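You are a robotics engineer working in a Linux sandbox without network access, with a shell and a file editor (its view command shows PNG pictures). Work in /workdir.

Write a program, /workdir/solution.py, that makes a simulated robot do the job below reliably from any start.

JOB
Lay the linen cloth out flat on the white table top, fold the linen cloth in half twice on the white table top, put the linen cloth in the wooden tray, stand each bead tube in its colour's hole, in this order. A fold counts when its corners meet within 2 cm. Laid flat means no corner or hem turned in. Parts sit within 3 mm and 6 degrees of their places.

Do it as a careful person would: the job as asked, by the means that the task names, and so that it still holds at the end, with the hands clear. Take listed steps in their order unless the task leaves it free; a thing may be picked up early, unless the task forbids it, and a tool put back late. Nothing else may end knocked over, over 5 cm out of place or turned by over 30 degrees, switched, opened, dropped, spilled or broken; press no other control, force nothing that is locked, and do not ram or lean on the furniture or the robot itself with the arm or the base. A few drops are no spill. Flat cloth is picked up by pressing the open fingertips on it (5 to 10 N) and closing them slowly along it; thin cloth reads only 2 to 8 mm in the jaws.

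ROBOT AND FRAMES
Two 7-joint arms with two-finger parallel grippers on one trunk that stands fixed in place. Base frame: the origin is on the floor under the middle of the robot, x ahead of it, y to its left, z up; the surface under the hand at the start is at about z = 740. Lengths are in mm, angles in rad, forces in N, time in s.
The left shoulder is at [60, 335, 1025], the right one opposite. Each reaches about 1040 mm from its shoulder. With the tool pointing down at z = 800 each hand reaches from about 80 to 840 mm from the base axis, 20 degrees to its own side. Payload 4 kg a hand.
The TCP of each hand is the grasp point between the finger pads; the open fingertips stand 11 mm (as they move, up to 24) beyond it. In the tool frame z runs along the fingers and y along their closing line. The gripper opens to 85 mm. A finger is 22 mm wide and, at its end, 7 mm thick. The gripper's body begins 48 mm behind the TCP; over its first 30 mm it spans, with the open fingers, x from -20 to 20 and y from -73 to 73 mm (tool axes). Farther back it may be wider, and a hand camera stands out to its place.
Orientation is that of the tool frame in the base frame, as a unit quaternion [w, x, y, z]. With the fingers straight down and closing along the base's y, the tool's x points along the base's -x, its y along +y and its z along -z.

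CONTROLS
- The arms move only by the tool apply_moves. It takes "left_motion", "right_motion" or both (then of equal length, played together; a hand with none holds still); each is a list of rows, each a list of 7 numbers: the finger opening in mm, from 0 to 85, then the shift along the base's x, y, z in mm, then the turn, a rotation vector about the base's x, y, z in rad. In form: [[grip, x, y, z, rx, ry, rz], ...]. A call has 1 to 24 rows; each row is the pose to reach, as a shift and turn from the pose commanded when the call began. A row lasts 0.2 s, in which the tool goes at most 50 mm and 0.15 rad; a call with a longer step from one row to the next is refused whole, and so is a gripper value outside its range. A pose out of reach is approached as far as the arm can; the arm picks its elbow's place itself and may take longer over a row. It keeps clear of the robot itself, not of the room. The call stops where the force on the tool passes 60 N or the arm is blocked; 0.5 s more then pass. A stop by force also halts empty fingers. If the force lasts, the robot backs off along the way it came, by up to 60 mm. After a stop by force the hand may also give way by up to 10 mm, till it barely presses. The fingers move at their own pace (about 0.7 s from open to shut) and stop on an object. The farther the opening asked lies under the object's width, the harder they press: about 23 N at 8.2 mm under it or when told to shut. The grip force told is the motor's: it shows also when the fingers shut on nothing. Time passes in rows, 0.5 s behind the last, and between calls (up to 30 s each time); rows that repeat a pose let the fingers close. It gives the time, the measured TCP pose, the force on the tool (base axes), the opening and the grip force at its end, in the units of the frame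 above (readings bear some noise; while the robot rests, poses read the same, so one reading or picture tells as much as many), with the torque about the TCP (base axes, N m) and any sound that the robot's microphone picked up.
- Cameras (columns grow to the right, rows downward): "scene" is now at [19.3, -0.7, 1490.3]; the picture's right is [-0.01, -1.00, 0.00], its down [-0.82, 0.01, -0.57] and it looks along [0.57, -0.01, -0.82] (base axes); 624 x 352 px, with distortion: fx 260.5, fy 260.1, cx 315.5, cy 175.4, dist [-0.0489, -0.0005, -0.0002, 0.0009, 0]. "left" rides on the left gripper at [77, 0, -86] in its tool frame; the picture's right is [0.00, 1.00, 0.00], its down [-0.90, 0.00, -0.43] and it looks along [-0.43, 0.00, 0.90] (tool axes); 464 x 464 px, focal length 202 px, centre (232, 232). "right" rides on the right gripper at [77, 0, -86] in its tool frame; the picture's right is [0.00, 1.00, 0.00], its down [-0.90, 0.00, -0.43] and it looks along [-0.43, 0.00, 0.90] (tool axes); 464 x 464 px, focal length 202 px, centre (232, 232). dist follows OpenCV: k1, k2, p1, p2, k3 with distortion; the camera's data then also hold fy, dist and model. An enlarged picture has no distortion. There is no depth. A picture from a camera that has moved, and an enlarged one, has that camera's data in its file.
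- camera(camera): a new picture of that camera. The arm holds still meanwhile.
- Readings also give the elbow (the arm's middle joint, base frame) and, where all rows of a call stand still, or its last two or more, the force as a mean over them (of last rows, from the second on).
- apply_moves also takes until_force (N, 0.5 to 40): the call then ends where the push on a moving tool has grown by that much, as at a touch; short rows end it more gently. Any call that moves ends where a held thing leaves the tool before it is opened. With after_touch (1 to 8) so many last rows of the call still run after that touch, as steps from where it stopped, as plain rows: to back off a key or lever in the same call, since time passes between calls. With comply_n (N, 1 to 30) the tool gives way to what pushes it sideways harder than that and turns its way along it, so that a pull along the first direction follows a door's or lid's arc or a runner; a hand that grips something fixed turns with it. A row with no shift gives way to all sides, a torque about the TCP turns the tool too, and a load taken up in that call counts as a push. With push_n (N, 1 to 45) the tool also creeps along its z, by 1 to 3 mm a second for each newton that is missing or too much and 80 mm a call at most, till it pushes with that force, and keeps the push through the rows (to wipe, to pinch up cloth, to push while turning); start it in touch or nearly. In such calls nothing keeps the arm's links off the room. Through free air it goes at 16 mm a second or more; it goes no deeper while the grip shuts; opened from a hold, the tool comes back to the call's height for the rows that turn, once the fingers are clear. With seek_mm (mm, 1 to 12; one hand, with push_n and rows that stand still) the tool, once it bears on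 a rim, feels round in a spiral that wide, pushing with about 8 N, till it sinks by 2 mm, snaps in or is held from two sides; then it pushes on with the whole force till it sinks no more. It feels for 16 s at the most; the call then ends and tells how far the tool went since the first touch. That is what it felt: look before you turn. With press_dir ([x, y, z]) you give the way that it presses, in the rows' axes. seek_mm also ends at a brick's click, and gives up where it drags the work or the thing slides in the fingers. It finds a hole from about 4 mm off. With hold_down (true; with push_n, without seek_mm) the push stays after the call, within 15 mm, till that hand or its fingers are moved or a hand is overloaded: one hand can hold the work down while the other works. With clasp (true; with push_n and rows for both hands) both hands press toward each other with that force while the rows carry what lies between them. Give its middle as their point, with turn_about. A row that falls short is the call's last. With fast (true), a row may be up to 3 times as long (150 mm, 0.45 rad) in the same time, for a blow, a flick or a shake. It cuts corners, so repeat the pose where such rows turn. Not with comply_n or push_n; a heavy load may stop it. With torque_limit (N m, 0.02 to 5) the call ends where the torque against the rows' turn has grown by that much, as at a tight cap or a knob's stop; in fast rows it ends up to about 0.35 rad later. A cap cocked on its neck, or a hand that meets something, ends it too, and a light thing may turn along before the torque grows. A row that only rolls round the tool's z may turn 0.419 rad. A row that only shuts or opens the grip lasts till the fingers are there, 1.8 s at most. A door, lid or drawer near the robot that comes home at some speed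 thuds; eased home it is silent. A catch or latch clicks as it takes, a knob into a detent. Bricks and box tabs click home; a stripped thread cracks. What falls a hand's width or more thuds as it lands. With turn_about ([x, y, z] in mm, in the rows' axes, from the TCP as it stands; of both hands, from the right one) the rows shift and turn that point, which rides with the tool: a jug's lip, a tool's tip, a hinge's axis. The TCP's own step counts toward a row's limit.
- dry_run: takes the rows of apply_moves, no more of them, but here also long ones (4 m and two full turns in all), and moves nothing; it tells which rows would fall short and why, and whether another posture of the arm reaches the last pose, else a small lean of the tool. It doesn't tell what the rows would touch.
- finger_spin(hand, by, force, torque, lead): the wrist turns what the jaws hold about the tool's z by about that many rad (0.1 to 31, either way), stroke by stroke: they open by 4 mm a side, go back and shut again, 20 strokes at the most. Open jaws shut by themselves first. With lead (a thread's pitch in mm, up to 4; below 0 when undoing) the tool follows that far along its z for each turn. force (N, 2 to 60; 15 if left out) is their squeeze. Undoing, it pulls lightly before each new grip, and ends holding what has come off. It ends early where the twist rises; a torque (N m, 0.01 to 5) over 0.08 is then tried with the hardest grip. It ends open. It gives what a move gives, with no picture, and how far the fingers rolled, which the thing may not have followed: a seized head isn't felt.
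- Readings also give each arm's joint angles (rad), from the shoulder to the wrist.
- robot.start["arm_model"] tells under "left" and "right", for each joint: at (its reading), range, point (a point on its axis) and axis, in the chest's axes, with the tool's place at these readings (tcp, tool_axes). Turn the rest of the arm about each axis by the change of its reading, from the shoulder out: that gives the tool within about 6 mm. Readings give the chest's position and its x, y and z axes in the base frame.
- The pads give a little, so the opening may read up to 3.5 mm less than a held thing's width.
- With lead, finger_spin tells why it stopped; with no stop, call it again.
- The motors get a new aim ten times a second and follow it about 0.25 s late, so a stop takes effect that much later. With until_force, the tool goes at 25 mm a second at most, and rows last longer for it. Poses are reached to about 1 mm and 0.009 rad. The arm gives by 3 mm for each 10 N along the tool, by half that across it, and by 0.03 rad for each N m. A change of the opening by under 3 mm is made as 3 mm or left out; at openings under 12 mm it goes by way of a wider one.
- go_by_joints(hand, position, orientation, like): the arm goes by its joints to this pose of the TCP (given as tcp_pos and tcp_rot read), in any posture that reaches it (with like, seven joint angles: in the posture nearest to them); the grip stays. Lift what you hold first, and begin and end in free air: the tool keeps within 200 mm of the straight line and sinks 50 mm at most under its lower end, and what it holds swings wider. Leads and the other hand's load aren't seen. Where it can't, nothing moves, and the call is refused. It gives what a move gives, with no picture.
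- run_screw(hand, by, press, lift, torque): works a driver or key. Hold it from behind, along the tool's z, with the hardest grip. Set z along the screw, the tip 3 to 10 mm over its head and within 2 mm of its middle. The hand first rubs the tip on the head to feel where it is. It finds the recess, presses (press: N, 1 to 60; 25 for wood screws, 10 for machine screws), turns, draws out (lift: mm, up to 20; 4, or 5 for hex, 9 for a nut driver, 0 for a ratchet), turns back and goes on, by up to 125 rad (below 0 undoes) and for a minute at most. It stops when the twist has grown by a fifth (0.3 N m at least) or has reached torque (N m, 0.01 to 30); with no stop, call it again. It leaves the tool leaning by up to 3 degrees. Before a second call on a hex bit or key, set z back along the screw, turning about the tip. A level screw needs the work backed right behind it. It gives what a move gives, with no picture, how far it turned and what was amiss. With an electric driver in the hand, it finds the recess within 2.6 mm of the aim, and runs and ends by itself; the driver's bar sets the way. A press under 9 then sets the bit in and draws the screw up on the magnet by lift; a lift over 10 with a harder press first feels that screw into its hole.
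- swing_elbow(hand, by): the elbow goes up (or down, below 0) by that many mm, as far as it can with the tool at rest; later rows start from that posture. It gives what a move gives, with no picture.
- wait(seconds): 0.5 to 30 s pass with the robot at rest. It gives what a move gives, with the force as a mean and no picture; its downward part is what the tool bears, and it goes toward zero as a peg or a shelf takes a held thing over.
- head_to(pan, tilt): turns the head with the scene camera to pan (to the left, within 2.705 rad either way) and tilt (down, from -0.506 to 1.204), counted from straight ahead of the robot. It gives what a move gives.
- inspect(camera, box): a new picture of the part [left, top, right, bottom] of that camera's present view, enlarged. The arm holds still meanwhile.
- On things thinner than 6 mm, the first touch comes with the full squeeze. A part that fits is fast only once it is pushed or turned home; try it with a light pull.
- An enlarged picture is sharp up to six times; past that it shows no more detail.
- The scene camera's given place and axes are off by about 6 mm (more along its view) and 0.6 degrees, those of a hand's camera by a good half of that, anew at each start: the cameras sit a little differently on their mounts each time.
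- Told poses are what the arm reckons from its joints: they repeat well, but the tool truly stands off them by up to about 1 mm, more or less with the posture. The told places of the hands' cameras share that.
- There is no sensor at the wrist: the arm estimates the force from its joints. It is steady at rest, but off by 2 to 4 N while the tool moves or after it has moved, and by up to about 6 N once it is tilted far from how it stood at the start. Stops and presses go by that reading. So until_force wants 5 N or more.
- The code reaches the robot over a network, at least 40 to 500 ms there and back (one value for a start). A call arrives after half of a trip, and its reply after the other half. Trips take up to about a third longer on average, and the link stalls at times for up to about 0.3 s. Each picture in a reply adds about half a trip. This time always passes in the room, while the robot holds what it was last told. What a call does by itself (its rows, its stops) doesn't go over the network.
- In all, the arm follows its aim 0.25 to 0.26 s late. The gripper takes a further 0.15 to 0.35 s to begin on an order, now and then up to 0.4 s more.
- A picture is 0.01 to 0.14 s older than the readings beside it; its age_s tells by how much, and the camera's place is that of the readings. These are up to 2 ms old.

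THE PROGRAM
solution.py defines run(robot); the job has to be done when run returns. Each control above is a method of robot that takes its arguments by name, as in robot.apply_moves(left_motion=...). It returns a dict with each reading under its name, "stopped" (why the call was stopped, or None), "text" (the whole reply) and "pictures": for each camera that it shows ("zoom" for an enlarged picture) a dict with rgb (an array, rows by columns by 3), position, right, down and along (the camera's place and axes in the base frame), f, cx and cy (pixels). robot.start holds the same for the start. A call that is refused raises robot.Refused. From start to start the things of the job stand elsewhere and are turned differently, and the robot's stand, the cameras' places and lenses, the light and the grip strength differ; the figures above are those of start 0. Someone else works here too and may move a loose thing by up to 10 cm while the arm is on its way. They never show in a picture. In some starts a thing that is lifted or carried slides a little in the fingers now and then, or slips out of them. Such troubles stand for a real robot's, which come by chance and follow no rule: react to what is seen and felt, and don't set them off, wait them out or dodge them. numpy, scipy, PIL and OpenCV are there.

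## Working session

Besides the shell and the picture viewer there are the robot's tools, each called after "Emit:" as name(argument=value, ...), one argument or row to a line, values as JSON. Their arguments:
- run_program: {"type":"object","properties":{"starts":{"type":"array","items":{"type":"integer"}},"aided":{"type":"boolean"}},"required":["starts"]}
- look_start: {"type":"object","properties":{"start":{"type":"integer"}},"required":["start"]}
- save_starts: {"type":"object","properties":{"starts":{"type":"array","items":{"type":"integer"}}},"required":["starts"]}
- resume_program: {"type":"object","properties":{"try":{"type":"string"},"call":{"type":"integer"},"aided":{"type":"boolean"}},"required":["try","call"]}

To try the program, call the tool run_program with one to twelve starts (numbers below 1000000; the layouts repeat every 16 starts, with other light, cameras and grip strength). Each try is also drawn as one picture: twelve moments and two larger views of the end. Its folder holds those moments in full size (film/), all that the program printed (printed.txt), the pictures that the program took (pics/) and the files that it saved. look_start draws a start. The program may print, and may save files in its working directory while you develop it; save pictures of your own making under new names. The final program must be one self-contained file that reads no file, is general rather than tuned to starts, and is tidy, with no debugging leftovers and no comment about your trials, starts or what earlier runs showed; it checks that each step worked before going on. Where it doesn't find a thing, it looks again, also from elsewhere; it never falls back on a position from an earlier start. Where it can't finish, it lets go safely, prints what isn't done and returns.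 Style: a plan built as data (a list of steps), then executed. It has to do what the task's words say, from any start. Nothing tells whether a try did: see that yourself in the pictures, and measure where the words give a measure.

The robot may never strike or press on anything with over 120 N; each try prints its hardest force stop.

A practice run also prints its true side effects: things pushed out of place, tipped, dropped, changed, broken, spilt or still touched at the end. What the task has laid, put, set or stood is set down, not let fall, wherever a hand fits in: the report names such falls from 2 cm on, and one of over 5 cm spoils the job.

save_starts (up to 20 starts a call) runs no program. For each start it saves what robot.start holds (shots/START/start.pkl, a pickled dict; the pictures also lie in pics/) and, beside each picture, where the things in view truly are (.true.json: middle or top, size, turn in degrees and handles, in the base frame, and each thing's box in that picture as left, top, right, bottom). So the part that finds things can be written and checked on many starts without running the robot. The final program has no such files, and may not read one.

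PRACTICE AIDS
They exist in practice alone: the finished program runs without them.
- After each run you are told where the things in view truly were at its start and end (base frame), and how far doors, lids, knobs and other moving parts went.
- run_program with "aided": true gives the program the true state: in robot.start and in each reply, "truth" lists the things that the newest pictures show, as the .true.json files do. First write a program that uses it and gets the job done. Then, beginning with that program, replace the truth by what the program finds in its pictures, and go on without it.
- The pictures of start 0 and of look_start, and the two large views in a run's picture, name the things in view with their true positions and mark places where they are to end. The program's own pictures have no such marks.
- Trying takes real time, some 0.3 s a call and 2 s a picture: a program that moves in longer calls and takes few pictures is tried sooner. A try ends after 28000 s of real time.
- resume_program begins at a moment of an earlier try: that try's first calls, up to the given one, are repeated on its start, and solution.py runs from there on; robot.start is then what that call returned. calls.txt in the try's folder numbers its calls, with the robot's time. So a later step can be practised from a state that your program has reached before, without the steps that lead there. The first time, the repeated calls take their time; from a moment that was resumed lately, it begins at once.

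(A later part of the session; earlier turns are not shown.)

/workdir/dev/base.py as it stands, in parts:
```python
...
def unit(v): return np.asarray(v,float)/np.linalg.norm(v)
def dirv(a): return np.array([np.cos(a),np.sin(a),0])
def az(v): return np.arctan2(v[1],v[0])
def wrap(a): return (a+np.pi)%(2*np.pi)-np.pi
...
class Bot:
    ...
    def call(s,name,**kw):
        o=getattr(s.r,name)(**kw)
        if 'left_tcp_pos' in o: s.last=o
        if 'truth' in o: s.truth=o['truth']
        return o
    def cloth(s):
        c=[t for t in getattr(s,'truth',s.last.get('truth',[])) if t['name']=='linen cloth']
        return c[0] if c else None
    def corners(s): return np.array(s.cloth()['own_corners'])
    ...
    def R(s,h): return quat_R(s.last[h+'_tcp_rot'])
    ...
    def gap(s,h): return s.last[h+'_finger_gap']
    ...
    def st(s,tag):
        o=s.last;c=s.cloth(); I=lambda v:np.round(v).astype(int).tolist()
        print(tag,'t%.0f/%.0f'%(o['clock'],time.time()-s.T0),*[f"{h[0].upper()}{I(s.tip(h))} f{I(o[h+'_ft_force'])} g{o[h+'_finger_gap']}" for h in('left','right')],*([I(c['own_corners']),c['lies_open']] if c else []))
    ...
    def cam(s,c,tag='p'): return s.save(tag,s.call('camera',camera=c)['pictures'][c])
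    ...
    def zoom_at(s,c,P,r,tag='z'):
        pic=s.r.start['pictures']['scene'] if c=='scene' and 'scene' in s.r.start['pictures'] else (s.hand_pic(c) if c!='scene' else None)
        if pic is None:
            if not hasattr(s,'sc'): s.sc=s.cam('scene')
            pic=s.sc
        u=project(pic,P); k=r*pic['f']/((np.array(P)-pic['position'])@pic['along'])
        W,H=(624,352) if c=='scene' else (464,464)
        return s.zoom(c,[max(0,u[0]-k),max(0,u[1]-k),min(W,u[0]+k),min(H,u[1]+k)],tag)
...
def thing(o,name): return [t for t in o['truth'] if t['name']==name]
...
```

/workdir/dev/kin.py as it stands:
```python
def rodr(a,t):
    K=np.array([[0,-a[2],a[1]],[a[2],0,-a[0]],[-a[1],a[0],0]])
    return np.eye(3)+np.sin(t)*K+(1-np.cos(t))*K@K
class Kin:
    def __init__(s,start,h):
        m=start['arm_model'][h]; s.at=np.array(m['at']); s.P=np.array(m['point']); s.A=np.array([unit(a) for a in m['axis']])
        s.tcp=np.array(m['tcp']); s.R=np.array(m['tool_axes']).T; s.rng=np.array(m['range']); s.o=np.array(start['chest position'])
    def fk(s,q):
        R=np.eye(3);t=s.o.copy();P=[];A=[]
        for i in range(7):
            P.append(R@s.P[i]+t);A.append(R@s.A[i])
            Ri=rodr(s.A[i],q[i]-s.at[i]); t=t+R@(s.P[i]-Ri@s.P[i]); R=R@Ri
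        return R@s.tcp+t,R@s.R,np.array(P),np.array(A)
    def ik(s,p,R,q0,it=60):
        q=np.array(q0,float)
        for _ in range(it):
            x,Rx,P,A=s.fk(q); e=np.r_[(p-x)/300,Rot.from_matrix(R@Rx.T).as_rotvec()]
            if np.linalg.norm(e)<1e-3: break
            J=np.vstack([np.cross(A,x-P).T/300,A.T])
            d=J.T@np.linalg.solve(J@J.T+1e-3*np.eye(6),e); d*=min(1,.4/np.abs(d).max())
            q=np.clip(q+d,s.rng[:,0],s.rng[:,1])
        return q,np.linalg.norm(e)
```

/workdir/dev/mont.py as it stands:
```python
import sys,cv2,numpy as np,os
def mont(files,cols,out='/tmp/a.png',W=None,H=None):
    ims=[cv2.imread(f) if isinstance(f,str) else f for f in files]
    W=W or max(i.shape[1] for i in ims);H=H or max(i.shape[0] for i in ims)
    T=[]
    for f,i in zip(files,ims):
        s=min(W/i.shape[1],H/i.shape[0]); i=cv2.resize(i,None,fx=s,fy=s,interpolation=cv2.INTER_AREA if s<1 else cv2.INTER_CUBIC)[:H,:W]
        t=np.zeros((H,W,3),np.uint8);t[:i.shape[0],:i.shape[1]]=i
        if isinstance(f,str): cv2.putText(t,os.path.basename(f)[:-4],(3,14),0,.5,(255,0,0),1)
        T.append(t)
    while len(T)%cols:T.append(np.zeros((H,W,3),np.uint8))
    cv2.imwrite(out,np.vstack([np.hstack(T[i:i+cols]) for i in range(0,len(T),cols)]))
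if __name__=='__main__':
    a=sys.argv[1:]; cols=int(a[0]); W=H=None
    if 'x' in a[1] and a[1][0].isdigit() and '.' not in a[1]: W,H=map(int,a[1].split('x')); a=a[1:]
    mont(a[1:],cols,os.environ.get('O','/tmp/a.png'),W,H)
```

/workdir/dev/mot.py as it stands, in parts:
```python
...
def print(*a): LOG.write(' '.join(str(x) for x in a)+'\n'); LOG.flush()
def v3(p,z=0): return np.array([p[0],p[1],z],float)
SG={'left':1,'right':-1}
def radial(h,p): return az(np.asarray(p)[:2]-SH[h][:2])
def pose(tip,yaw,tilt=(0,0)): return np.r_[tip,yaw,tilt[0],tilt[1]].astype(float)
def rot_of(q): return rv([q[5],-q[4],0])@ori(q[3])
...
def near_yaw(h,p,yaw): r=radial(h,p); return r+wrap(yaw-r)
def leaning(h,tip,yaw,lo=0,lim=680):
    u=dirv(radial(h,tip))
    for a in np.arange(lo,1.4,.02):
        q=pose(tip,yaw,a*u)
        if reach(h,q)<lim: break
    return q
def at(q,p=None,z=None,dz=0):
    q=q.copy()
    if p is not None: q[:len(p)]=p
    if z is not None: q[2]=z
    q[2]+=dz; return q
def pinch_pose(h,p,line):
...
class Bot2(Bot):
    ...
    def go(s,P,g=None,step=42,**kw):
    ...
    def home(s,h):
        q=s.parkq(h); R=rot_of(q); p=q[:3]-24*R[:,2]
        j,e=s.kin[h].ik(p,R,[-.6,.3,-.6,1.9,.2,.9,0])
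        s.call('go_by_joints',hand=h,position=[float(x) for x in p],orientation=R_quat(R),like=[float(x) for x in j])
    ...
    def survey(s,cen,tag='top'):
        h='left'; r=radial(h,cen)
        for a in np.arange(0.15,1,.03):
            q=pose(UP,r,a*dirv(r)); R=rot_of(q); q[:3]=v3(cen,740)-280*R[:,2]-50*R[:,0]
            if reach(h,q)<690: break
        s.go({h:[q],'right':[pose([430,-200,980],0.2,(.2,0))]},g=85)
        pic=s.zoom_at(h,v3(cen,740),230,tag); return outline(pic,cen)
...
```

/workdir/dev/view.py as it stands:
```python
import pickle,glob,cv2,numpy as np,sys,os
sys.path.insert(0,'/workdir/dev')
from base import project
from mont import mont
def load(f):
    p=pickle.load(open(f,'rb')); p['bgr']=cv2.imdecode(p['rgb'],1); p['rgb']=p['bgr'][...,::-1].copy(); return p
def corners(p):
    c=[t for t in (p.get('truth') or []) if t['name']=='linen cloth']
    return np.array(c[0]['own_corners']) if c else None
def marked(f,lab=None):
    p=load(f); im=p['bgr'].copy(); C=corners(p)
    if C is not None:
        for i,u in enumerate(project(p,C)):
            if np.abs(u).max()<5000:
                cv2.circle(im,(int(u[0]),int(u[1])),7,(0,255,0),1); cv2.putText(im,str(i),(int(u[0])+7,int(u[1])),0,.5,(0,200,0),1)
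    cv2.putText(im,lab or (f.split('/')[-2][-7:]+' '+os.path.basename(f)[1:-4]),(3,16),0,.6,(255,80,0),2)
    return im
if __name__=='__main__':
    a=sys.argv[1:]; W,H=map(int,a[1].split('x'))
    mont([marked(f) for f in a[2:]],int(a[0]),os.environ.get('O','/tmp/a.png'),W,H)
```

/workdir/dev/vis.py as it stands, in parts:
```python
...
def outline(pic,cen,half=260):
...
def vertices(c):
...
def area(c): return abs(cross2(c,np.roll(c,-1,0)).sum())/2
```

```bash
cd /workdir; for s in 7 23 39 55 71 87; do echo == $s; cut -c1-230 runs/008_start$s/log.txt; done; python3 dev/view.py 6 310x310 $(for k in hang laidL rel top; do for s in 7 23 39 55 71 87; do ls runs/008_start$s/d*_$k.pkl; done; done)
```

```text
== 7
way -1 low
grab left ang 88 q[1.22 0.   0.  ] t36/86 L[547, 297, 771] f[-1, 1, -2] g2.4 R[420, -380, 1000] f[2, 0, -1] g85.2 [[556, 320, 775], [534, 204, 742], [504, 165, 741], [672, 237, 741]] 0.28
  SHORT right 11 0.02 ['right_joint angles: [0.627, 1.302, -0.625, 0.611, 0.84, 0.99, -0.559]']
grab right ang 93 q[0.5  0.37 0.2 ] t56/184 L[523, 331, 770] f[-1, 1, 0] g2.4 R[673, 221, 764] f[1, 0, 0] g1.9 [[531, 355, 775], [533, 213, 741], [497, 172, 741], [688, 231, 759]] 0.32
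up t59/198 L[523, 332, 950] f[-1, 2, 0] g2.4 R[674, 220, 951] f[0, 0, 1] g1.9 [[532, 355, 955], [479, 288, 743], [634, 140, 741], [689, 229, 954]] 0.2
hang t63/218 L[729, 307, 1020] f[-1, 0, 0] g2.9 R[729, 119, 1020] f[-1, 1, 1] g1.9 [[744, 289, 1031], [702, 352, 790], [726, 93, 768], [744, 124, 1029]] 0.11
taut 201 t65/223 L[729, 314, 1021] f[-2, -3, -1] g2.9 R[727, 112, 1018] f[2, 2, 0] g1.9 [[739, 300, 1039], [695, 349, 786], [713, 97, 761], [748, 118, 1005]] 0.13
laid t76/252 L[394, 311, 750] f[0, -1, 2] g2.4 R[395, 114, 750] f[2, 1, -1] g0.7 [[407, 297, 766], [580, 390, 740], [616, 140, 741], [413, 130, 766]] 0.79
rel t83/270 L[394, 311, 861] f[-2, 2, 0] g43.9 R[394, 114, 861] f[1, 1, -3] g43.9 [[419, 293, 742], [580, 390, 740], [616, 140, 741], [403, 91, 751]] 0.84
end t88/275 L[416, 250, 1010] f[-1, 2, 1] g85.2 R[430, -200, 980] f[0, -1, -2] g85.2 [[419, 293, 742], [580, 390, 740], [616, 140, 741], [403, 91, 751]] 0.84
64597.90226568297
    [599. 378.] 164 4.7 (28, 22)
    [599. 393.] 136 0.8 (25, 25)
    [580. 409.] 126 0.7 (28, 181)
    [413. 375.] 134 4.9 (181, 106)
    [356. 285.] 135 2.6 (106, 208)
    [405.  90.] 88 1.3 (208, 253)
    [645. 149.] 85 3.3 (253, 220)
== 23
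way 1 air
grab left ang 88 q[1.22 0.   0.  ] t35/72 L[542, 297, 770] f[-1, -2, 0] g2.4 R[420, -380, 1000] f[0, 0, 2] g85.2 [[554, 320, 769], [533, 204, 743], [504, 166, 741], [673, 237, 741]] 0.29
  SHORT right 10 0.01 ['right_joint angles: [0.688, 1.309, -0.579, 0.606, 0.953, 0.998, -0.897]']
grab right ang 94 q[0.27 0.46 0.13] t54/174 L[518, 332, 770] f[1, -2, 0] g2.4 R[680, 224, 765] f[1, 2, 1] g1.9 [[530, 355, 769], [531, 216, 741], [491, 174, 741], [704, 224, 759]] 0.36
up t56/191 L[517, 332, 950] f[0, -2, 1] g2.4 R[680, 224, 951] f[3, 1, 0] g1.9 [[529, 355, 949], [459, 306, 750], [658, 169, 741], [703, 231, 945]] 0.18
hang t60/208 L[370, 309, 1021] f[1, -2, 1] g2.4 R[370, 117, 1020] f[1, 1, -1] g1.9 [[390, 325, 1020], [314, 307, 816], [323, 89, 801], [369, 112, 993]] 0.16
taut 221 t62/215 L[370, 324, 1020] f[-1, -3, 1] g2.4 R[369, 102, 1020] f[1, 3, 0] g1.9 [[390, 340, 1020], [320, 320, 813], [345, 84, 798], [371, 96, 995]] 0.13
laid t72/243 L[704, 321, 764] f[0, -2, 1] g2.4 R[704, 105, 765] f[-1, 1, -1] g1.9 [[725, 337, 763], [469, 337, 745], [468, 65, 741], [711, 98, 741]] 0.82
rel t78/255 L[705, 321, 875] f[1, -2, 0] g44.4 R[705, 107, 875] f[0, 2, 0] g43.9 [[731, 344, 742], [469, 336, 745], [468, 65, 741], [736, 84, 741]] 0.92
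end t85/264 L[512, 228, 1010] f[0, -1, 1] g85.2 R[430, -200, 980] f[0, 2, 1] g85.2 [[731, 344, 742], [469, 336, 745], [468, 65, 741], [736, 84, 741]] 0.92
72097.75803093083
    [730. 341.] 70 1.0 (31, 34)
    [466. 335.] 91 1.2 (217, 283)
    [465.  57.] 84 1.8 (283, 280)
    [741.  77.] 74 3.7 (43, 70)
== 39
way -1 press
grab left ang 88 q[1.21 0.   0.  ] t34/71 L[547, 300, 771] f[0, 1, 0] g2.5 R[420, -380, 1000] f[0, 0, 0] g85.3 [[555, 319, 770], [534, 204, 742], [504, 166, 741], [673, 237, 741]] 0.29
  SHORT right 9 0.02 ['right_joint angles: [0.642, 1.279, -0.574, 0.656, 0.866, 0.96, -0.735]']
grab right ang 93 q[0.39 0.42 0.17] t52/171 L[522, 335, 770] f[-1, 1, 1] g2.5 R[677, 217, 767] f[1, 1, 2] g2.2 [[530, 354, 769], [531, 214, 741], [493, 174, 741], [691, 225, 744]] 0.32
up t54/186 L[522, 335, 950] f[-1, 1, -1] g2.5 R[677, 217, 950] f[-1, -2, 1] g2.2 [[530, 354, 950], [501, 289, 742], [638, 133, 741], [692, 226, 928]] 0.21
hang t58/210 L[730, 304, 1019] f[-1, -4, 0] g2.9 R[729, 121, 1021] f[1, 5, -1] g2.9 [[743, 289, 1022], [713, 319, 783], [719, 62, 792], [742, 124, 995]] 0.11
taut 194 t60/215 L[729, 309, 1019] f[-2, -1, 1] g2.5 R[728, 115, 1020] f[-1, 1, 0] g1.4 [[743, 296, 1021], [741, 330, 779], [754, 79, 773], [734, 125, 998]] 0.1
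laid t70/243 L[396, 307, 749] f[2, 0, 7] g2.5 R[397, 119, 749] f[2, -2, 6] g1.4 [[409, 293, 748], [606, 346, 741], [615, 73, 745], [407, 129, 741]] 0.82
rel t78/269 L[394, 307, 850] f[0, 1, 1] g44.3 R[395, 118, 850] f[-2, -1, 0] g44.3 [[417, 296, 742], [607, 345, 741], [612, 73, 745], [403, 129, 745]] 0.86
end t83/274 L[422, 235, 1010] f[0, 2, 0] g85.0 R[430, -200, 979] f[1, -1, 0] g85.3 [[417, 296, 742], [607, 345, 741], [612, 73, 745], [403, 129, 745]] 0.86
63701.76266772975
    [604. 347.] 95 0.6 (280, 205)
    [407. 357.] 124 1.5 (205, 46)
    [369. 314.] 140 3.1 (43, 202)
    [363. 122.] 125 4.7 (205, 28)
    [404.  86.] 135 0.0 (43, 211)
    [611.  77.] 85 1.3 (214, 277)
== 55
way -1 air
grab left ang 88 q[1.22 0.   0.  ] t33/72 L[547, 296, 771] f[-2, 1, 2] g2.9 R[420, -380, 1001] f[-2, -1, 0] g85.2 [[558, 320, 773], [534, 204, 743], [504, 165, 741], [673, 236, 741]] 0.29
  SHORT right 12 0.01 ['right_joint angles: [0.607, 1.283, -0.628, 0.675, 0.862, 0.955, -0.606]']
grab right ang 93 q[0.49 0.37 0.2 ] t52/169 L[522, 331, 770] f[-2, 1, 2] g2.9 R[671, 216, 763] f[0, 0, 0] g2.0 [[533, 355, 772], [531, 213, 741], [492, 171, 741], [693, 227, 753]] 0.31
up t54/184 L[522, 331, 950] f[-1, -1, 1] g2.9 R[671, 216, 950] f[-2, -1, 0] g2.0 [[534, 355, 952], [484, 274, 745], [641, 148, 741], [692, 231, 945]] 0.21
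hang t58/209 L[730, 304, 1020] f[-2, -4, 2] g4.4 R[729, 121, 1021] f[-1, 4, 0] g2.3 [[744, 287, 1027], [705, 322, 780], [732, 62, 791], [745, 139, 1009]] 0.11
taut 181 t59/213 L[729, 302, 1019] f[-2, -4, 2] g2.3 R[725, 121, 1022] f[0, 3, 2] g2.3 [[744, 286, 1027], [703, 328, 780], [737, 69, 785], [740, 141, 1012]] 0.12
laid t68/241 L[394, 301, 765] f[-2, -1, 2] g2.3 R[395, 125, 765] f[-1, 0, 0] g2.0 [[410, 285, 769], [597, 334, 741], [598, 67, 746], [401, 143, 746]] 0.78
rel t72/253 L[394, 301, 875] f[-1, 1, 3] g44.5 R[395, 125, 875] f[-1, -1, 2] g43.9 [[415, 314, 762], [597, 334, 741], [598, 67, 746], [404, 129, 764]] 0.84
end t77/257 L[415, 236, 1009] f[0, 0, 1] g85.2 R[430, -200, 980] f[-2, -2, -1] g84.8 [[415, 314, 762], [597, 334, 741], [598, 67, 746], [404, 129, 764]] 0.84
64407.76905464956
    [600. 335.] 94 1.4 (277, 223)
    [383. 347.] 116 3.0 (226, 46)
    [391.  74.] 110 3.1 (25, 220)
    [603.  66.] 84 0.4 (217, 277)
== 71
way -1 air
grab left ang 88 q[1.22 0.   0.  ] t34/70 L[546, 294, 771] f[0, 1, -1] g2.3 R[420, -380, 1000] f[1, 0, -1] g85.3 [[555, 319, 777], [533, 204, 742], [504, 165, 741], [672, 237, 741]] 0.29
  SHORT right 13 0.01 ['right_joint angles: [0.625, 1.292, -0.599, 0.621, 0.782, 0.997, -0.511]']
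grab right ang 93 q[0.53 0.34 0.2 ] t54/166 L[522, 329, 770] f[0, 1, -1] g2.3 R[666, 218, 763] f[1, 0, -1] g2.1 [[530, 354, 776], [532, 215, 742], [495, 172, 741], [685, 232, 747]] 0.31
up t57/183 L[521, 329, 950] f[0, 0, 0] g2.3 R[666, 219, 950] f[-1, 0, -1] g2.1 [[530, 354, 956], [491, 284, 743], [677, 143, 741], [687, 236, 938]] 0.21
hang t62/208 L[730, 302, 1020] f[2, -6, 2] g2.3 R[728, 123, 1021] f[0, 7, -2] g2.1 [[747, 283, 1029], [708, 324, 784], [706, 67, 797], [748, 133, 1002]] 0.13
taut 176 t63/212 L[730, 300, 1020] f[0, -4, 0] g2.1 R[725, 123, 1022] f[1, 5, -2] g2.3 [[747, 281, 1029], [709, 326, 783], [728, 64, 793], [747, 135, 1007]] 0.12
laid t73/244 L[395, 299, 765] f[0, -3, 0] g2.1 R[395, 126, 764] f[0, 2, -1] g2.1 [[413, 281, 769], [592, 333, 741], [590, 66, 746], [411, 132, 741]] 0.78
rel t78/257 L[394, 301, 876] f[-1, 1, -1] g44.3 R[395, 126, 875] f[0, 0, -1] g44.1 [[414, 311, 766], [592, 334, 741], [588, 66, 746], [401, 122, 764]] 0.82
end t83/262 L[411, 233, 1010] f[-1, 1, 0] g85.3 R[430, -200, 979] f[0, 0, -1] g85.3 [[414, 311, 766], [592, 334, 741], [588, 66, 746], [401, 122, 764]] 0.82
63080.10254998572
    [595. 333.] 94 1.2 (277, 220)
    [381. 349.] 112 1.6 (220, 43)
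    [348. 118.] 128 2.6 (217, 25)
    [384.  80.] 122 3.1 (22, 217)
    [592.  65.] 84 1.3 (217, 277)
== 87
way -1 low
grab left ang 88 q[1.22 0.   0.  ] t35/76 L[544, 298, 771] f[0, 0, 0] g2.5 R[420, -380, 1000] f[-1, -1, 1] g85.1 [[553, 320, 769], [534, 204, 742], [504, 166, 741], [672, 237, 741]] 0.29
  SHORT right 10 0.01 ['right_joint angles: [0.684, 1.269, -0.487, 0.674, 0.841, 0.923, -0.831]']
grab right ang 93 q[0.33 0.45 0.15] t54/181 L[520, 332, 769] f[0, -1, 2] g2.5 R[676, 224, 765] f[1, 1, 1] g1.7 [[528, 355, 768], [530, 215, 741], [493, 175, 741], [695, 240, 752]] 0.34
up t57/202 L[520, 333, 951] f[0, 1, 0] g2.5 R[676, 224, 950] f[0, 2, 0] g1.7 [[528, 355, 950], [470, 280, 742], [612, 172, 741], [700, 229, 936]] 0.21
hang t61/220 L[730, 307, 1019] f[2, -2, 0] g3.1 R[730, 119, 1020] f[0, 3, 0] g2.0 [[744, 289, 1021], [686, 352, 792], [716, 104, 767], [754, 118, 1000]] 0.13
taut 224 t63/225 L[729, 325, 1020] f[0, -2, 0] g2.5 R[730, 101, 1020] f[0, 2, 1] g0.0 [[744, 309, 1021], [739, 309, 786], [661, 348, 741], [724, 349, 780]] 0.12
laid t73/257 L[395, 323, 751] f[1, 0, 1] g2.8 R[395, 103, 750] f[0, 0, 1] g0.0 [[410, 306, 750], [604, 309, 743], [561, 346, 741], [588, 286, 752]] 0.32
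rel t79/277 L[394, 322, 861] f[0, 0, 0] g44.0 R[395, 104, 860] f[0, 0, 0] g44.0 [[372, 299, 741], [604, 309, 742], [561, 346, 741], [589, 286, 752]] 0.33
end t84/282 L[440, 316, 1009] f[0, -1, -1] g85.1 R[430, -200, 980] f[0, 0, 0] g85.1 [[372, 299, 741], [604, 309, 742], [561, 346, 741], [589, 286, 752]] 0.33
23864.20373664583
    [633. 432.] 89 1.9 (40, 52)
    [382. 358.] 138 5.7 (118, 52)
    [363. 295.] 25 10.4 (58, 31)
    [589. 286.] 63 0.4 (94, 25)
    [604. 310.] 96 0.7 (25, 46)
```

View /tmp/a.png

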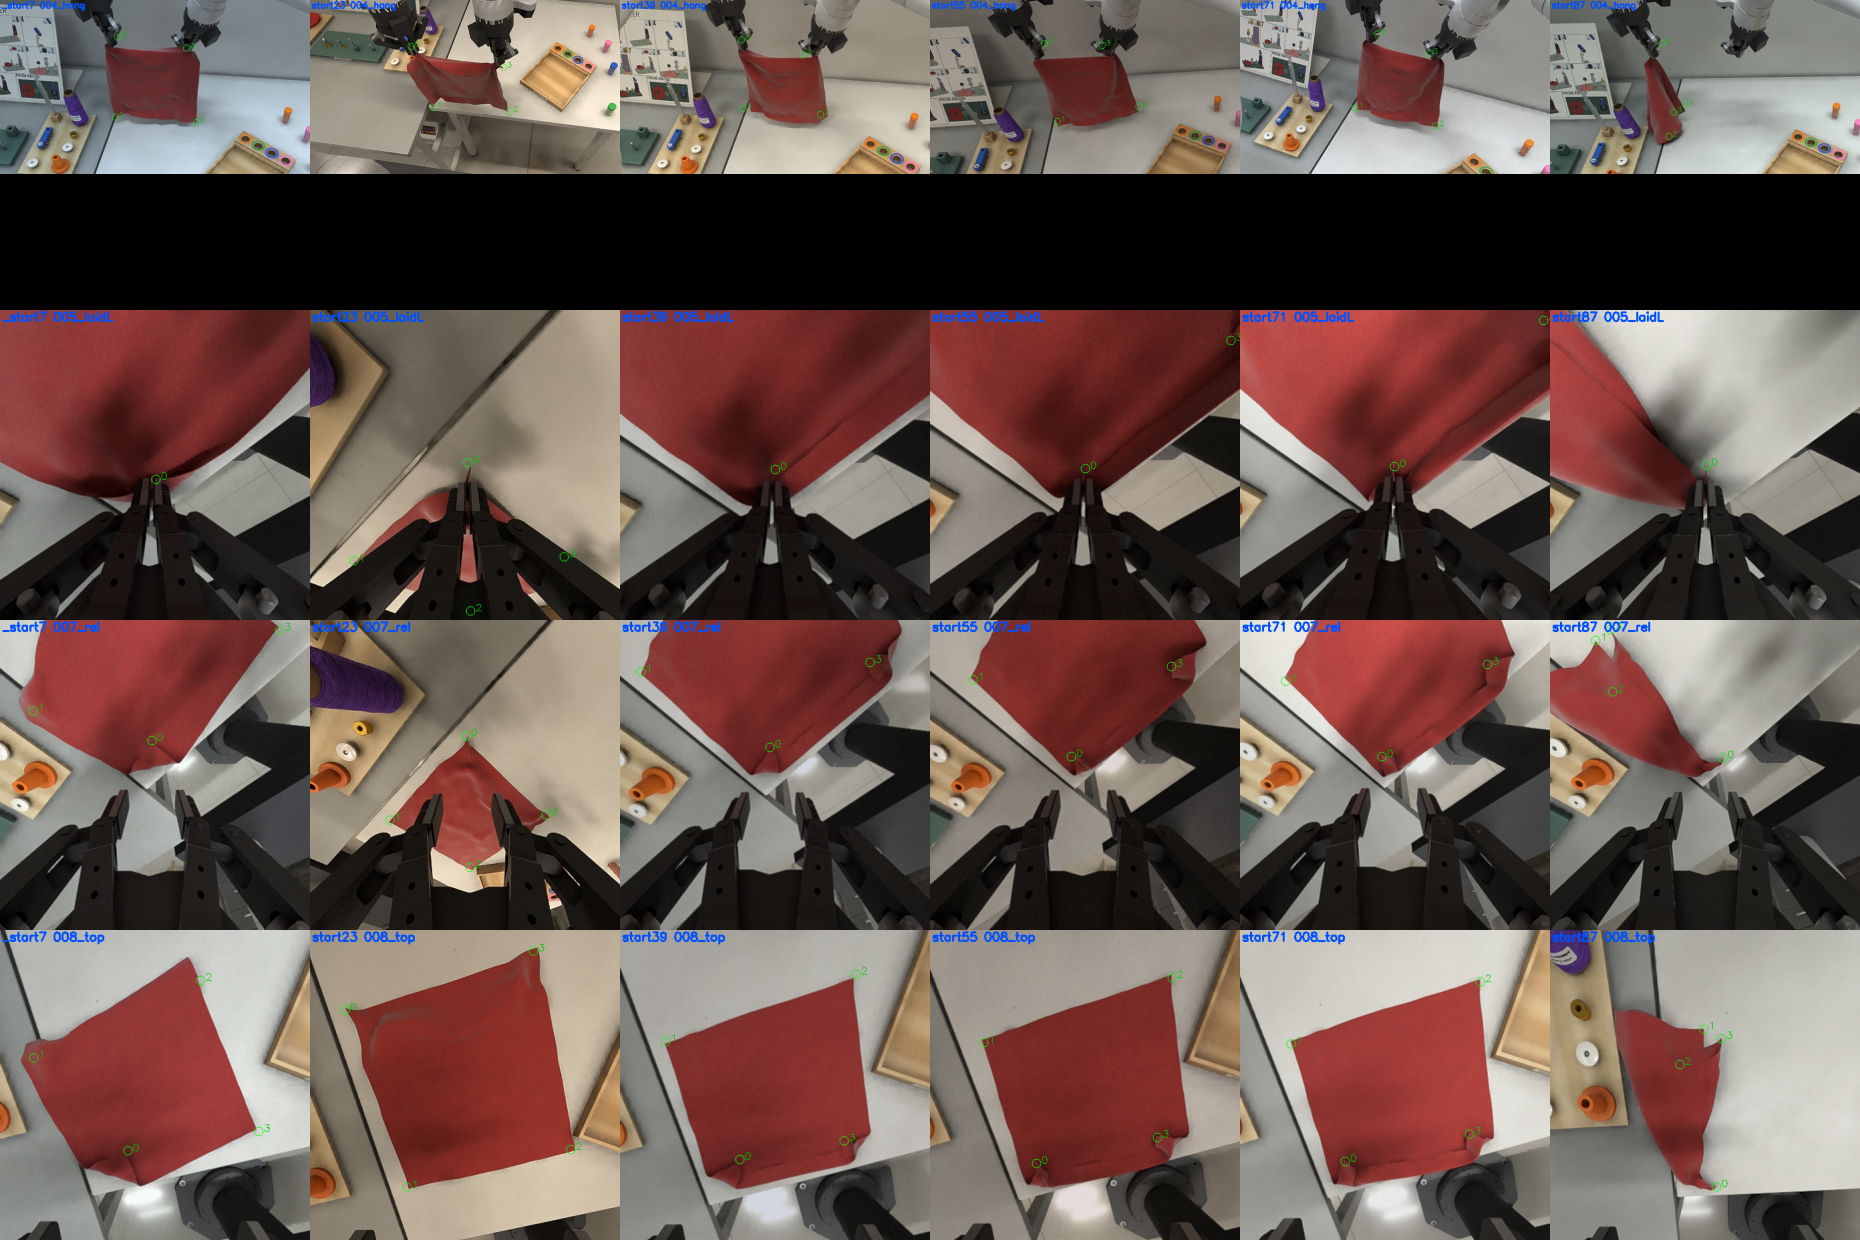

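```bash
cd /workdir && python3 - <<'EOF'
import pickle
s=pickle.load(open('shots/7/start.pkl','rb')); print(s['arm_model']['left']['range'])
EOF
cat > /tmp/common.py <<'EOF'
def table(b):
    t=thing(b.r.start,'white table top')[0]; y=np.radians(t['yaw']); left=-dirv(y); back=dirv(y+np.pi/2)
    o=v3(t['top'])+340*left-312.5*back
    return o,-left,back
def nip(b,h,q,g=40,f=9,z0=746):
    low=11*np.sin(np.linalg.norm(q[4:]))
    b.go({h:[at(q,z=795),at(q,z=795),at(q,z=z0+low)]},g=g)
    b.call('apply_moves',**{h+'_motion':[[float(x),0,0,0,0,0,0] for x in [g,g,g,g]+list(np.arange(g-10,11,-10))+[0,0]]},push_n=f,press_dir=[0,0,-1]); b.grip[h]=0
def rise(b,hs,dz=30):
    b.call('apply_moves',**{h+'_motion':[[b.grip[h],0,0,dz*k/2,0,0,0] for k in(1,2)] for h in hs})
def grab(b,h,tip,into,depth=26,g=44):
    for k in range(3):
        q=pinch_pose(h,tip+depth*into,az(into)); R=rot_of(q)
        hov=at(q,q[:3]-100*R[:,2]-25*R[:,0])
        b.go({h:[at(b.q(h),z=max(b.q(h)[2],850)),at(hov,z=max(hov[2],850)),hov]},g=60)
        pic=b.zoom_at(h,v3(tip,740),90,'close'); V=vertices(outline(pic,tip,110)); v=min(V,key=lambda w:np.linalg.norm(w['tip']-tip))
        tip,into=v['tip'],v['into']; q=pinch_pose(h,tip+depth*into,az(into))
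        nip(b,h,q,g); rise(b,[h],40)
        if b.gap(h)>1.2: return wrap(q[3]-az(into))
def seq(L): return {h:[p[h] for p in L] for h in L[0]}
def look(b,tag,cen=None):
    b.go({h:[leaning(h,at(b.q(h),z=max(b.q(h)[2],860))[:3],b.q(h)[3])] for h in SG})
    b.go({'right':[pose([430,-200,980],0.2,(.2,0))]})
    c=b.survey(b.corners().mean(0) if cen is None else cen,tag); C=b.corners()
    print(tag,'t%d'%b.last['clock'],np.round(C).astype(int).tolist(),b.cloth()['lies_open'],b.cloth()['top_z'],'area',round(area(c)),'d',[round(np.linalg.norm(C[i]-C[j])) for i,j in((0,1),(3,2),(0,3),(1,2),(0,2),(1,3))])
    return c
def lay7(b,rel):
    o,rt,bk=table(b); b.truth=b.r.start['truth']
    b.home('left'); b.home('right')
    C=b.corners()
    grab(b,'left',C[0,:2],unit(C[:,:2].mean(0)-C[0,:2]))
    q=b.q('left'); b.go({'left':[at(q,q[:2]+[-25,35],z=770)]},step=15)
    b.cam('left'); C=b.corners()
    grab(b,'right',C[3,:2],unit(C[:,:2].mean(0)-C[3,:2]))
    def pair(s,z,span,lim=700):
        P={}
        for h,sg in(('left',-1),('right',1)):
            p=o+145*rt+s*bk+sg*span/2*rt; p[2]=z
            P[h]=leaning(h,p,near_yaw(h,p,az(bk+sg*rt)),lim=lim)
        return P
    s0=0
    b.go({h:[leaning(h,at(b.q(h),z=950)[:3],b.q(h)[3])] for h in SG},step=40)
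    b.go(seq([pair(s0,1030,180)]),step=40)
    b.go(seq([pair(s0,1030,215)]),step=8,until_force=5); span=np.linalg.norm(b.tip('left')-b.tip('right')); b.st('taut %d'%span)
    L=[pair(s0+30,990,span),pair(s0+130,900,span),pair(s0+220,810,span),pair(s0+270,765,span),pair(s0+300,{'press':745,'low':750}[rel],span)]
    b.go(seq(L),step=25); b.st('laid')
    if rel=='press':
        b.call('apply_moves',**{h+'_motion':[[float(x),0,0,0,0,0,0] for x in [0,0,14,24,34,44,44]] for h in SG},push_n=5,press_dir=[0,0,-1]); b.grip={h:44. for h in SG}
    else: b.go({h:[b.q(h)]*4 for h in SG},g=44)
    rise(b,SG,40)
EOF
cat > /tmp/exp.py <<'EOF'
def carry(b,Q0,Q1,rel,zr):
    L=[]
    for t,z in((.04,785),(.25,820),(.5,830),(.75,815),(.9,785),(1,zr)):
        P={}
        for h in Q0:
            q=Q0[h]+(Q1[h]-Q0[h])*t; P[h]=leaning(h,at(q,z=z)[:3],q[3],lim=710)
        L.append(P)
    rise(b,list(Q0),25); b.go(seq(L),step=22); b.st('over'); b.zoom_at('scene',b.tip('left'),160,'over')
    b.go({h:[L[-1][h]]*3 for h in Q0},g=50)
    if rel=='sweep':
        b.go({h:[at(L[-1][h],L[-1][h][:2]+55*unit((Q1[h]-Q0[h])[:2]),dz=8)] for h in Q0},step=14)
    rise(b,list(Q0),50)
def run(robot):
    b=Bot2(robot); rng=np.random.default_rng(int(robot.start['pictures']['scene']['rgb'].astype(int).sum()))
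    lrel=rng.choice(['press','low']); stroke=rng.choice([0,1]); kind=rng.choice(['V3a','V3b','V3a','V1']); rel=rng.choice(['lift','sweep']); zr=rng.choice([752,762])
    print(lrel,stroke,kind,rel,zr)
    lay7(b,lrel); look(b,'flat'); o,rt,bk=table(b)
    if stroke:
        for i in(0,3):
            C=b.corners(); u=unit((C[i]-C.mean(0))[:2]); p=C[i,:2]-30*u; q=pinch_pose('left',p,az(u)+np.pi/2)
            b.go({'left':[at(q,z=800),at(q,z=746)]},g=0)
            b.call('apply_moves',left_motion=[[0,float(u[0]*k),float(u[1]*k),0,0,0,0] for k in(0,0,0,5,10,15,20)],push_n=4,press_dir=[0,0,-1]); rise(b,['left'],50)
        look(b,'flat2')
    else: b.cam('left','flat2')
    C=b.corners(); C[:,2]=740
    if b.cloth()['lies_open']<.85: return
    u=unit(C[0]+C[3]-C[1]-C[2]); w=unit(C[2]-C[1]); Q0={};Q1={}
    a,g={'V3a':(18,30),'V3b':(24,40),'V1':(17,40)}[kind]
    for h,i,j,sg in(('left',1,0,1),('right',2,3,-1)):
        p=C[i]+a*u+sg*17*w
        if kind=='V1':
            Q0[h]=pose(p,near_yaw(h,p,az(u+sg*w))); e=C[j]-a*u+sg*17*w; Q1[h]=pose(e,Q0[h][3]-sg*np.pi/2)
        else:
            Q0[h]=pose(p,near_yaw(h,p,az(-sg*w))) if h=='left' else pose(p,near_yaw(h,p,az(w)))
            if h=='right': Q0[h][3]=near_yaw(h,p,az(w)) if abs(wrap(az(w)-radial(h,p)))<2.2 else near_yaw(h,p,az(-w))
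            Q1[h]=at(Q0[h],C[j]-(a+g/2)*u+sg*17*w)
    if kind=='V1':
        for h,sg in(('left',1),('right',-1)): Q1[h][3]=Q0[h][3]-sg*np.pi/2
    b.go({h:[at(Q0[h],z=880)] for h in SG},g=g)
    for h in SG: nip(b,h,Q0[h],g)
    b.st('nip')
    carry(b,Q0,Q1,rel,zr); c=look(b,'fold1')
    r=cv2.minAreaRect(c.astype(np.float32)); B=cv2.boxPoints(r); B=B[np.argsort(B@w[:2])]
    m0,m1=v3(B[2:].mean(0),740),v3(B[:2].mean(0),740); u=unit(m1-m0); h='left'
    if kind=='V1': a,g=20,34
    p=m0+a*u; q=pose(p,near_yaw(h,p,az(u)-np.pi/2)); b.go({h:[at(q,z=860)]},g=g); nip(b,h,q,g,10,748); b.st('nip2')
    carry(b,{h:q},{h:at(q,m1-(a+g/2)*u)},rel,zr+3); c=look(b,'fold2')
    r=cv2.minAreaRect(c.astype(np.float32)); p=v3(r[0],740); ya=np.radians(r[2]); ya-=np.pi/2*np.round((ya-radial(h,p))/(np.pi/2))
    q=pose(p,ya); b.go({h:[at(q,z=860)]},g=44); nip(b,h,q,44,10,752); rise(b,[h],30)
    b.go({h:[at(q,z=850)]},step=20); b.st('lift'); b.zoom_at('scene',b.tip('left'),160,'lift')
    T=[t for t in b.truth if t['name']=='wooden tray' and 'top' in t][0]; ty=np.radians(T['yaw']); ty-=np.pi/2*np.round((ty-ya)/(np.pi/2))
    q=leaning(h,v3(T['top'],850),ty,lim=710); b.go({h:[q,at(q,z=756)]},step=20)
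    b.call('apply_moves',left_motion=[[float(x),0,0,0,0,0,0] for x in [0,0,14,24,34,44,44]],push_n=5,press_dir=[0,0,-1]); b.grip[h]=44.; rise(b,[h],50)
    look(b,'tray',v3(T['top'],740))
EOF
cat dev/base.py dev/kin.py dev/vis.py dev/mot.py /tmp/common.py /tmp/exp.py > solution.py
```

```text
[[-3.05433, 3.05433], [-2.19911, 2.19911], [-3.05433, 3.05433], [0.03491, 2.53073], [-3.05433, 3.05433], [-2.04204, 2.04204], [-3.05433, 3.05433]]
```

Emit:
run_program(
  starts=[7,23,39,55,71,87,103,119],
  aided=true,
)

```text
start 7: the program ran to its end; ended at 198 s after 73 calls; force stops 0; side effects: none; picture: runs/009_start7/film.png
truly, at the start (base frame, mm): linen cloth middle [562.0, 198.0, 757.0], its own corners [[555.0, 320.0, 741.0], [534.0, 204.0, 743.0], [505.0, 167.0, 741.0], [665.0, 238.0, 741.0]], 31% lying open; white table top top [672.0, 23.0, 740.0], turned -90.0 degrees; wooden tray top [522.0, -59.0, 745.0], turned -122.0 degrees; wooden tray middle [543.0, -72.0, 754.0], turned -122.0 degrees; bead tube middle [769.0, -193.0, 768.0], turned 133.0 degrees; bead tube middle [413.0, -243.0, 768.0], turned -49.0 degrees; bead tube middle [583.0, -264.0, 768.0], turned 102.0 degrees; bead tube middle [692.0, -252.0, 768.0], turned 149.0 degrees; cone holder middle [513.0, 468.0, 774.0], turned -90.0 degrees; tension disc middle [577.0, 468.0, 762.0], turned -90.0 degrees; violet cord cone middle [693.0, 468.0, 813.0], turned -90.0 degrees; tension weight middle [629.0, 468.0, 759.0], turned -90.0 degrees
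truly, at the end (base frame, mm): linen cloth middle [565.0, 10.0, 755.0], its own corners [[638.0, 96.0, 741.0], [652.0, 80.0, 759.0], [544.0, 87.0, 761.0], [550.0, -83.0, 746.0]], 31% lying open; white table top top [672.0, 23.0, 740.0], turned -90.0 degrees; wooden tray top [522.0, -59.0, 745.0], turned -122.0 degrees; wooden tray middle [543.0, -72.0, 754.0], turned -122.0 degrees; bead tube middle [769.0, -193.0, 768.0], turned 133.0 degrees; bead tube middle [413.0, -243.0, 768.0], turned -49.0 degrees; bead tube middle [583.0, -264.0, 768.0], turned 102.0 degrees; bead tube middle [692.0, -252.0, 768.0], turned 149.0 degrees

start 23: the program ran to its end; ended at 164 s after 64 calls; force stops 0; side effects: none; picture: runs/009_start23/film.png
truly, at the start (base frame, mm): linen cloth middle [562.0, 198.0, 757.0], its own corners [[555.0, 320.0, 741.0], [534.0, 204.0, 743.0], [505.0, 167.0, 741.0], [665.0, 238.0, 741.0]], 31% lying open; white table top top [672.0, 23.0, 740.0], turned -90.0 degrees; wooden tray top [522.0, -59.0, 745.0], turned -122.0 degrees; wooden tray middle [543.0, -72.0, 754.0], turned -122.0 degrees; bead tube middle [769.0, -193.0, 768.0], turned 133.0 degrees; bead tube middle [413.0, -243.0, 768.0], turned -49.0 degrees; bead tube middle [583.0, -264.0, 768.0], turned 102.0 degrees; bead tube middle [692.0, -252.0, 768.0], turned 149.0 degrees
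truly, at the end (base frame, mm): linen cloth middle [526.0, 6.0, 760.0], its own corners [[578.0, 33.0, 779.0], [401.0, 98.0, 741.0], [622.0, 81.0, 744.0], [614.0, -73.0, 753.0]], 35% lying open; white table top top [672.0, 23.0, 740.0], turned -90.0 degrees; wooden tray top [522.0, -59.0, 745.0], turned -122.0 degrees; wooden tray middle [543.0, -72.0, 754.0], turned -122.0 degrees; bead tube middle [769.0, -193.0, 768.0], turned 133.0 degrees; bead tube middle [413.0, -243.0, 768.0], turned -49.0 degrees; bead tube middle [583.0, -264.0, 768.0], turned 102.0 degrees; bead tube middle [692.0, -252.0, 768.0], turned 149.0 degrees

start 39: the program ran to its end; ended at 160 s after 64 calls; force stops 0; side effects: none; picture: runs/009_start39/film.png
truly, at the start (base frame, mm): linen cloth middle [562.0, 198.0, 757.0], its own corners [[555.0, 320.0, 741.0], [534.0, 204.0, 743.0], [505.0, 167.0, 741.0], [665.0, 238.0, 741.0]], 31% lying open; white table top top [672.0, 23.0, 740.0], turned -90.0 degrees; wooden tray top [522.0, -59.0, 745.0], turned -122.0 degrees; wooden tray middle [543.0, -72.0, 754.0], turned -122.0 degrees; bead tube middle [769.0, -193.0, 768.0], turned 133.0 degrees; bead tube middle [413.0, -243.0, 768.0], turned -49.0 degrees; bead tube middle [583.0, -264.0, 768.0], turned 102.0 degrees; bead tube middle [692.0, -252.0, 768.0], turned 149.0 degrees; cone holder middle [513.0, 468.0, 774.0], turned -90.0 degrees; tension disc middle [577.0, 468.0, 762.0], turned -90.0 degrees; violet cord cone middle [693.0, 468.0, 813.0], turned -90.0 degrees; tension weight middle [629.0, 468.0, 759.0], turned -90.0 degrees
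truly, at the end (base frame, mm): linen cloth middle [540.0, 2.0, 756.0], its own corners [[635.0, 37.0, 741.0], [567.0, 69.0, 743.0], [516.0, 86.0, 741.0], [602.0, -48.0, 747.0]], 27% lying open; white table top top [672.0, 23.0, 740.0], turned -90.0 degrees; wooden tray top [522.0, -59.0, 745.0], turned -122.0 degrees; wooden tray middle [543.0, -72.0, 754.0], turned -122.0 degrees; bead tube middle [769.0, -193.0, 768.0], turned 133.0 degrees; bead tube middle [413.0, -243.0, 768.0], turned -49.0 degrees; bead tube middle [583.0, -264.0, 768.0], turned 102.0 degrees; bead tube middle [692.0, -252.0, 768.0], turned 149.0 degrees

start 55: the program ran to its end; ended at 163 s after 73 calls; force stops 0; side effects: none; picture: runs/009_start55/film.png
truly, at the start (base frame, mm): linen cloth middle [562.0, 198.0, 757.0], its own corners [[555.0, 320.0, 741.0], [534.0, 204.0, 743.0], [505.0, 167.0, 741.0], [665.0, 238.0, 741.0]], 31% lying open; white table top top [672.0, 23.0, 740.0], turned -90.0 degrees; wooden tray top [522.0, -59.0, 745.0], turned -122.0 degrees; wooden tray middle [543.0, -72.0, 754.0], turned -122.0 degrees; bead tube middle [769.0, -193.0, 768.0], turned 133.0 degrees; bead tube middle [413.0, -243.0, 768.0], turned -49.0 degrees; bead tube middle [583.0, -264.0, 768.0], turned 102.0 degrees; bead tube middle [692.0, -252.0, 768.0], turned 149.0 degrees; cone holder middle [513.0, 468.0, 774.0], turned -90.0 degrees; tension disc middle [577.0, 468.0, 762.0], turned -90.0 degrees; violet cord cone middle [693.0, 468.0, 813.0], turned -90.0 degrees; tension weight middle [629.0, 468.0, 759.0], turned -90.0 degrees; spooler parts board middle [605.0, 508.0, 757.0], turned -90.0 degrees
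truly, at the end (base frame, mm): linen cloth middle [530.0, 14.0, 754.0], its own corners [[564.0, 145.0, 742.0], [505.0, 127.0, 743.0], [570.0, -119.0, 762.0], [590.0, -79.0, 746.0]], 34% lying open; white table top top [672.0, 23.0, 740.0], turned -90.0 degrees; wooden tray top [522.0, -59.0, 745.0], turned -122.0 degrees; wooden tray middle [543.0, -72.0, 754.0], turned -122.0 degrees; bead tube middle [769.0, -193.0, 768.0], turned 133.0 degrees; bead tube middle [413.0, -243.0, 768.0], turned -49.0 degrees; bead tube middle [583.0, -264.0, 768.0], turned 102.0 degrees; bead tube middle [692.0, -252.0, 768.0], turned 149.0 degrees

start 71: the program ran to its end; ended at 181 s after 75 calls; force stops 0; side effects: none; picture: runs/009_start71/film.png
truly, at the start (base frame, mm): linen cloth middle [562.0, 198.0, 757.0], its own corners [[555.0, 320.0, 741.0], [534.0, 204.0, 743.0], [505.0, 167.0, 741.0], [665.0, 238.0, 741.0]], 31% lying open; white table top top [672.0, 23.0, 740.0], turned -90.0 degrees; wooden tray top [522.0, -59.0, 745.0], turned -122.0 degrees; wooden tray middle [543.0, -72.0, 754.0], turned -122.0 degrees; bead tube middle [769.0, -193.0, 768.0], turned 133.0 degrees; bead tube middle [413.0, -243.0, 768.0], turned -49.0 degrees; bead tube middle [583.0, -264.0, 768.0], turned 102.0 degrees; bead tube middle [692.0, -252.0, 768.0], turned 149.0 degrees
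truly, at the end (base frame, mm): linen cloth middle [557.0, -13.0, 760.0], its own corners [[666.0, 60.0, 746.0], [500.0, 78.0, 759.0], [585.0, 5.0, 767.0], [535.0, -78.0, 748.0]], 33% lying open; white table top top [672.0, 23.0, 740.0], turned -90.0 degrees; wooden tray top [522.0, -59.0, 745.0], turned -122.0 degrees; wooden tray middle [543.0, -72.0, 754.0], turned -122.0 degrees; bead tube middle [769.0, -193.0, 768.0], turned 133.0 degrees; bead tube middle [413.0, -243.0, 768.0], turned -49.0 degrees; bead tube middle [583.0, -264.0, 768.0], turned 102.0 degrees; bead tube middle [692.0, -252.0, 768.0], turned 149.0 degrees

start 87: the program ran to its end; ended at 191 s after 73 calls; force stops 0; side effects: none; picture: runs/009_start87/film.png
truly, at the start (base frame, mm): linen cloth middle [562.0, 198.0, 757.0], its own corners [[555.0, 320.0, 741.0], [534.0, 204.0, 743.0], [505.0, 167.0, 741.0], [665.0, 238.0, 741.0]], 31% lying open; white table top top [672.0, 23.0, 740.0], turned -90.0 degrees; wooden tray top [522.0, -59.0, 745.0], turned -122.0 degrees; wooden tray middle [543.0, -72.0, 754.0], turned -122.0 degrees; bead tube middle [769.0, -193.0, 768.0], turned 133.0 degrees; bead tube middle [413.0, -243.0, 768.0], turned -49.0 degrees; bead tube middle [583.0, -264.0, 768.0], turned 102.0 degrees; bead tube middle [692.0, -252.0, 768.0], turned 149.0 degrees; cone holder middle [513.0, 468.0, 774.0], turned -90.0 degrees; tension disc middle [577.0, 468.0, 762.0], turned -90.0 degrees; violet cord cone middle [693.0, 468.0, 813.0], turned -90.0 degrees; tension weight middle [629.0, 468.0, 759.0], turned -90.0 degrees; spooler parts board middle [605.0, 508.0, 757.0], turned -90.0 degrees; tension disc middle [511.0, 548.0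, 762.0], turned -90.0 degrees
truly, at the end (base frame, mm): linen cloth middle [555.0, -18.0, 756.0], its own corners [[645.0, 72.0, 741.0], [637.0, 16.0, 772.0], [580.0, -34.0, 747.0], [577.0, -107.0, 746.0]], 32% lying open; white table top top [672.0, 23.0, 740.0], turned -90.0 degrees; wooden tray top [522.0, -59.0, 745.0], turned -122.0 degrees; wooden tray middle [543.0, -72.0, 754.0], turned -122.0 degrees; bead tube middle [769.0, -193.0, 768.0], turned 133.0 degrees; bead tube middle [413.0, -243.0, 768.0], turned -49.0 degrees; bead tube middle [583.0, -264.0, 768.0], turned 102.0 degrees; bead tube middle [692.0, -252.0, 768.0], turned 149.0 degrees

start 103: the program ran to its end; ended at 161 s after 66 calls; force stops 0; side effects: none; picture: runs/009_start103/film.png
truly, at the start (base frame, mm): linen cloth middle [562.0, 198.0, 757.0], its own corners [[555.0, 320.0, 741.0], [534.0, 204.0, 743.0], [505.0, 167.0, 741.0], [665.0, 238.0, 741.0]], 31% lying open; white table top top [672.0, 23.0, 740.0], turned -90.0 degrees; wooden tray top [522.0, -59.0, 745.0], turned -122.0 degrees; wooden tray middle [543.0, -72.0, 754.0], turned -122.0 degrees; bead tube middle [769.0, -193.0, 768.0], turned 133.0 degrees; bead tube middle [413.0, -243.0, 768.0], turned -49.0 degrees; bead tube middle [583.0, -264.0, 768.0], turned 102.0 degrees; bead tube middle [692.0, -252.0, 768.0], turned 149.0 degrees; cone holder middle [513.0, 468.0, 774.0], turned -90.0 degrees
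truly, at the end (base frame, mm): linen cloth middle [546.0, -1.0, 757.0], its own corners [[628.0, 31.0, 742.0], [625.0, 41.0, 742.0], [618.0, 68.0, 747.0], [550.0, -14.0, 767.0]], 26% lying open; white table top top [672.0, 23.0, 740.0], turned -90.0 degrees; wooden tray top [522.0, -59.0, 745.0], turned -122.0 degrees; wooden tray middle [543.0, -72.0, 754.0], turned -122.0 degrees; bead tube middle [769.0, -193.0, 768.0], turned 133.0 degrees; bead tube middle [413.0, -243.0, 768.0], turned -49.0 degrees; bead tube middle [583.0, -264.0, 768.0], turned 102.0 degrees; bead tube middle [692.0, -252.0, 768.0], turned 149.0 degrees

start 119: the program ran to its end; ended at 183 s after 75 calls; force stops 0; side effects: none; picture: runs/009_start119/film.png
truly, at the start (base frame, mm): linen cloth middle [562.0, 198.0, 757.0], its own corners [[555.0, 320.0, 741.0], [534.0, 204.0, 743.0], [505.0, 167.0, 741.0], [665.0, 238.0, 741.0]], 31% lying open; white table top top [672.0, 23.0, 740.0], turned -90.0 degrees; wooden tray top [522.0, -59.0, 745.0], turned -122.0 degrees; wooden tray middle [543.0, -72.0, 754.0], turned -122.0 degrees; bead tube middle [769.0, -193.0, 768.0], turned 133.0 degrees; bead tube middle [413.0, -243.0, 768.0], turned -49.0 degrees; bead tube middle [583.0, -264.0, 768.0], turned 102.0 degrees; bead tube middle [692.0, -252.0, 768.0], turned 149.0 degrees
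truly, at the end (base frame, mm): linen cloth middle [581.0, 15.0, 755.0], its own corners [[678.0, 43.0, 744.0], [643.0, 72.0, 743.0], [616.0, 90.0, 772.0], [495.0, -58.0, 746.0]], 28% lying open; white table top top [672.0, 23.0, 740.0], turned -90.0 degrees; wooden tray top [522.0, -59.0, 745.0], turned -122.0 degrees; wooden tray middle [543.0, -72.0, 754.0], turned -122.0 degrees; bead tube middle [769.0, -193.0, 768.0], turned 133.0 degrees; bead tube middle [413.0, -243.0, 768.0], turned -49.0 degrees; bead tube middle [583.0, -264.0, 768.0], turned 102.0 degrees; bead tube middle [692.0, -252.0, 768.0], turned 149.0 degrees
```

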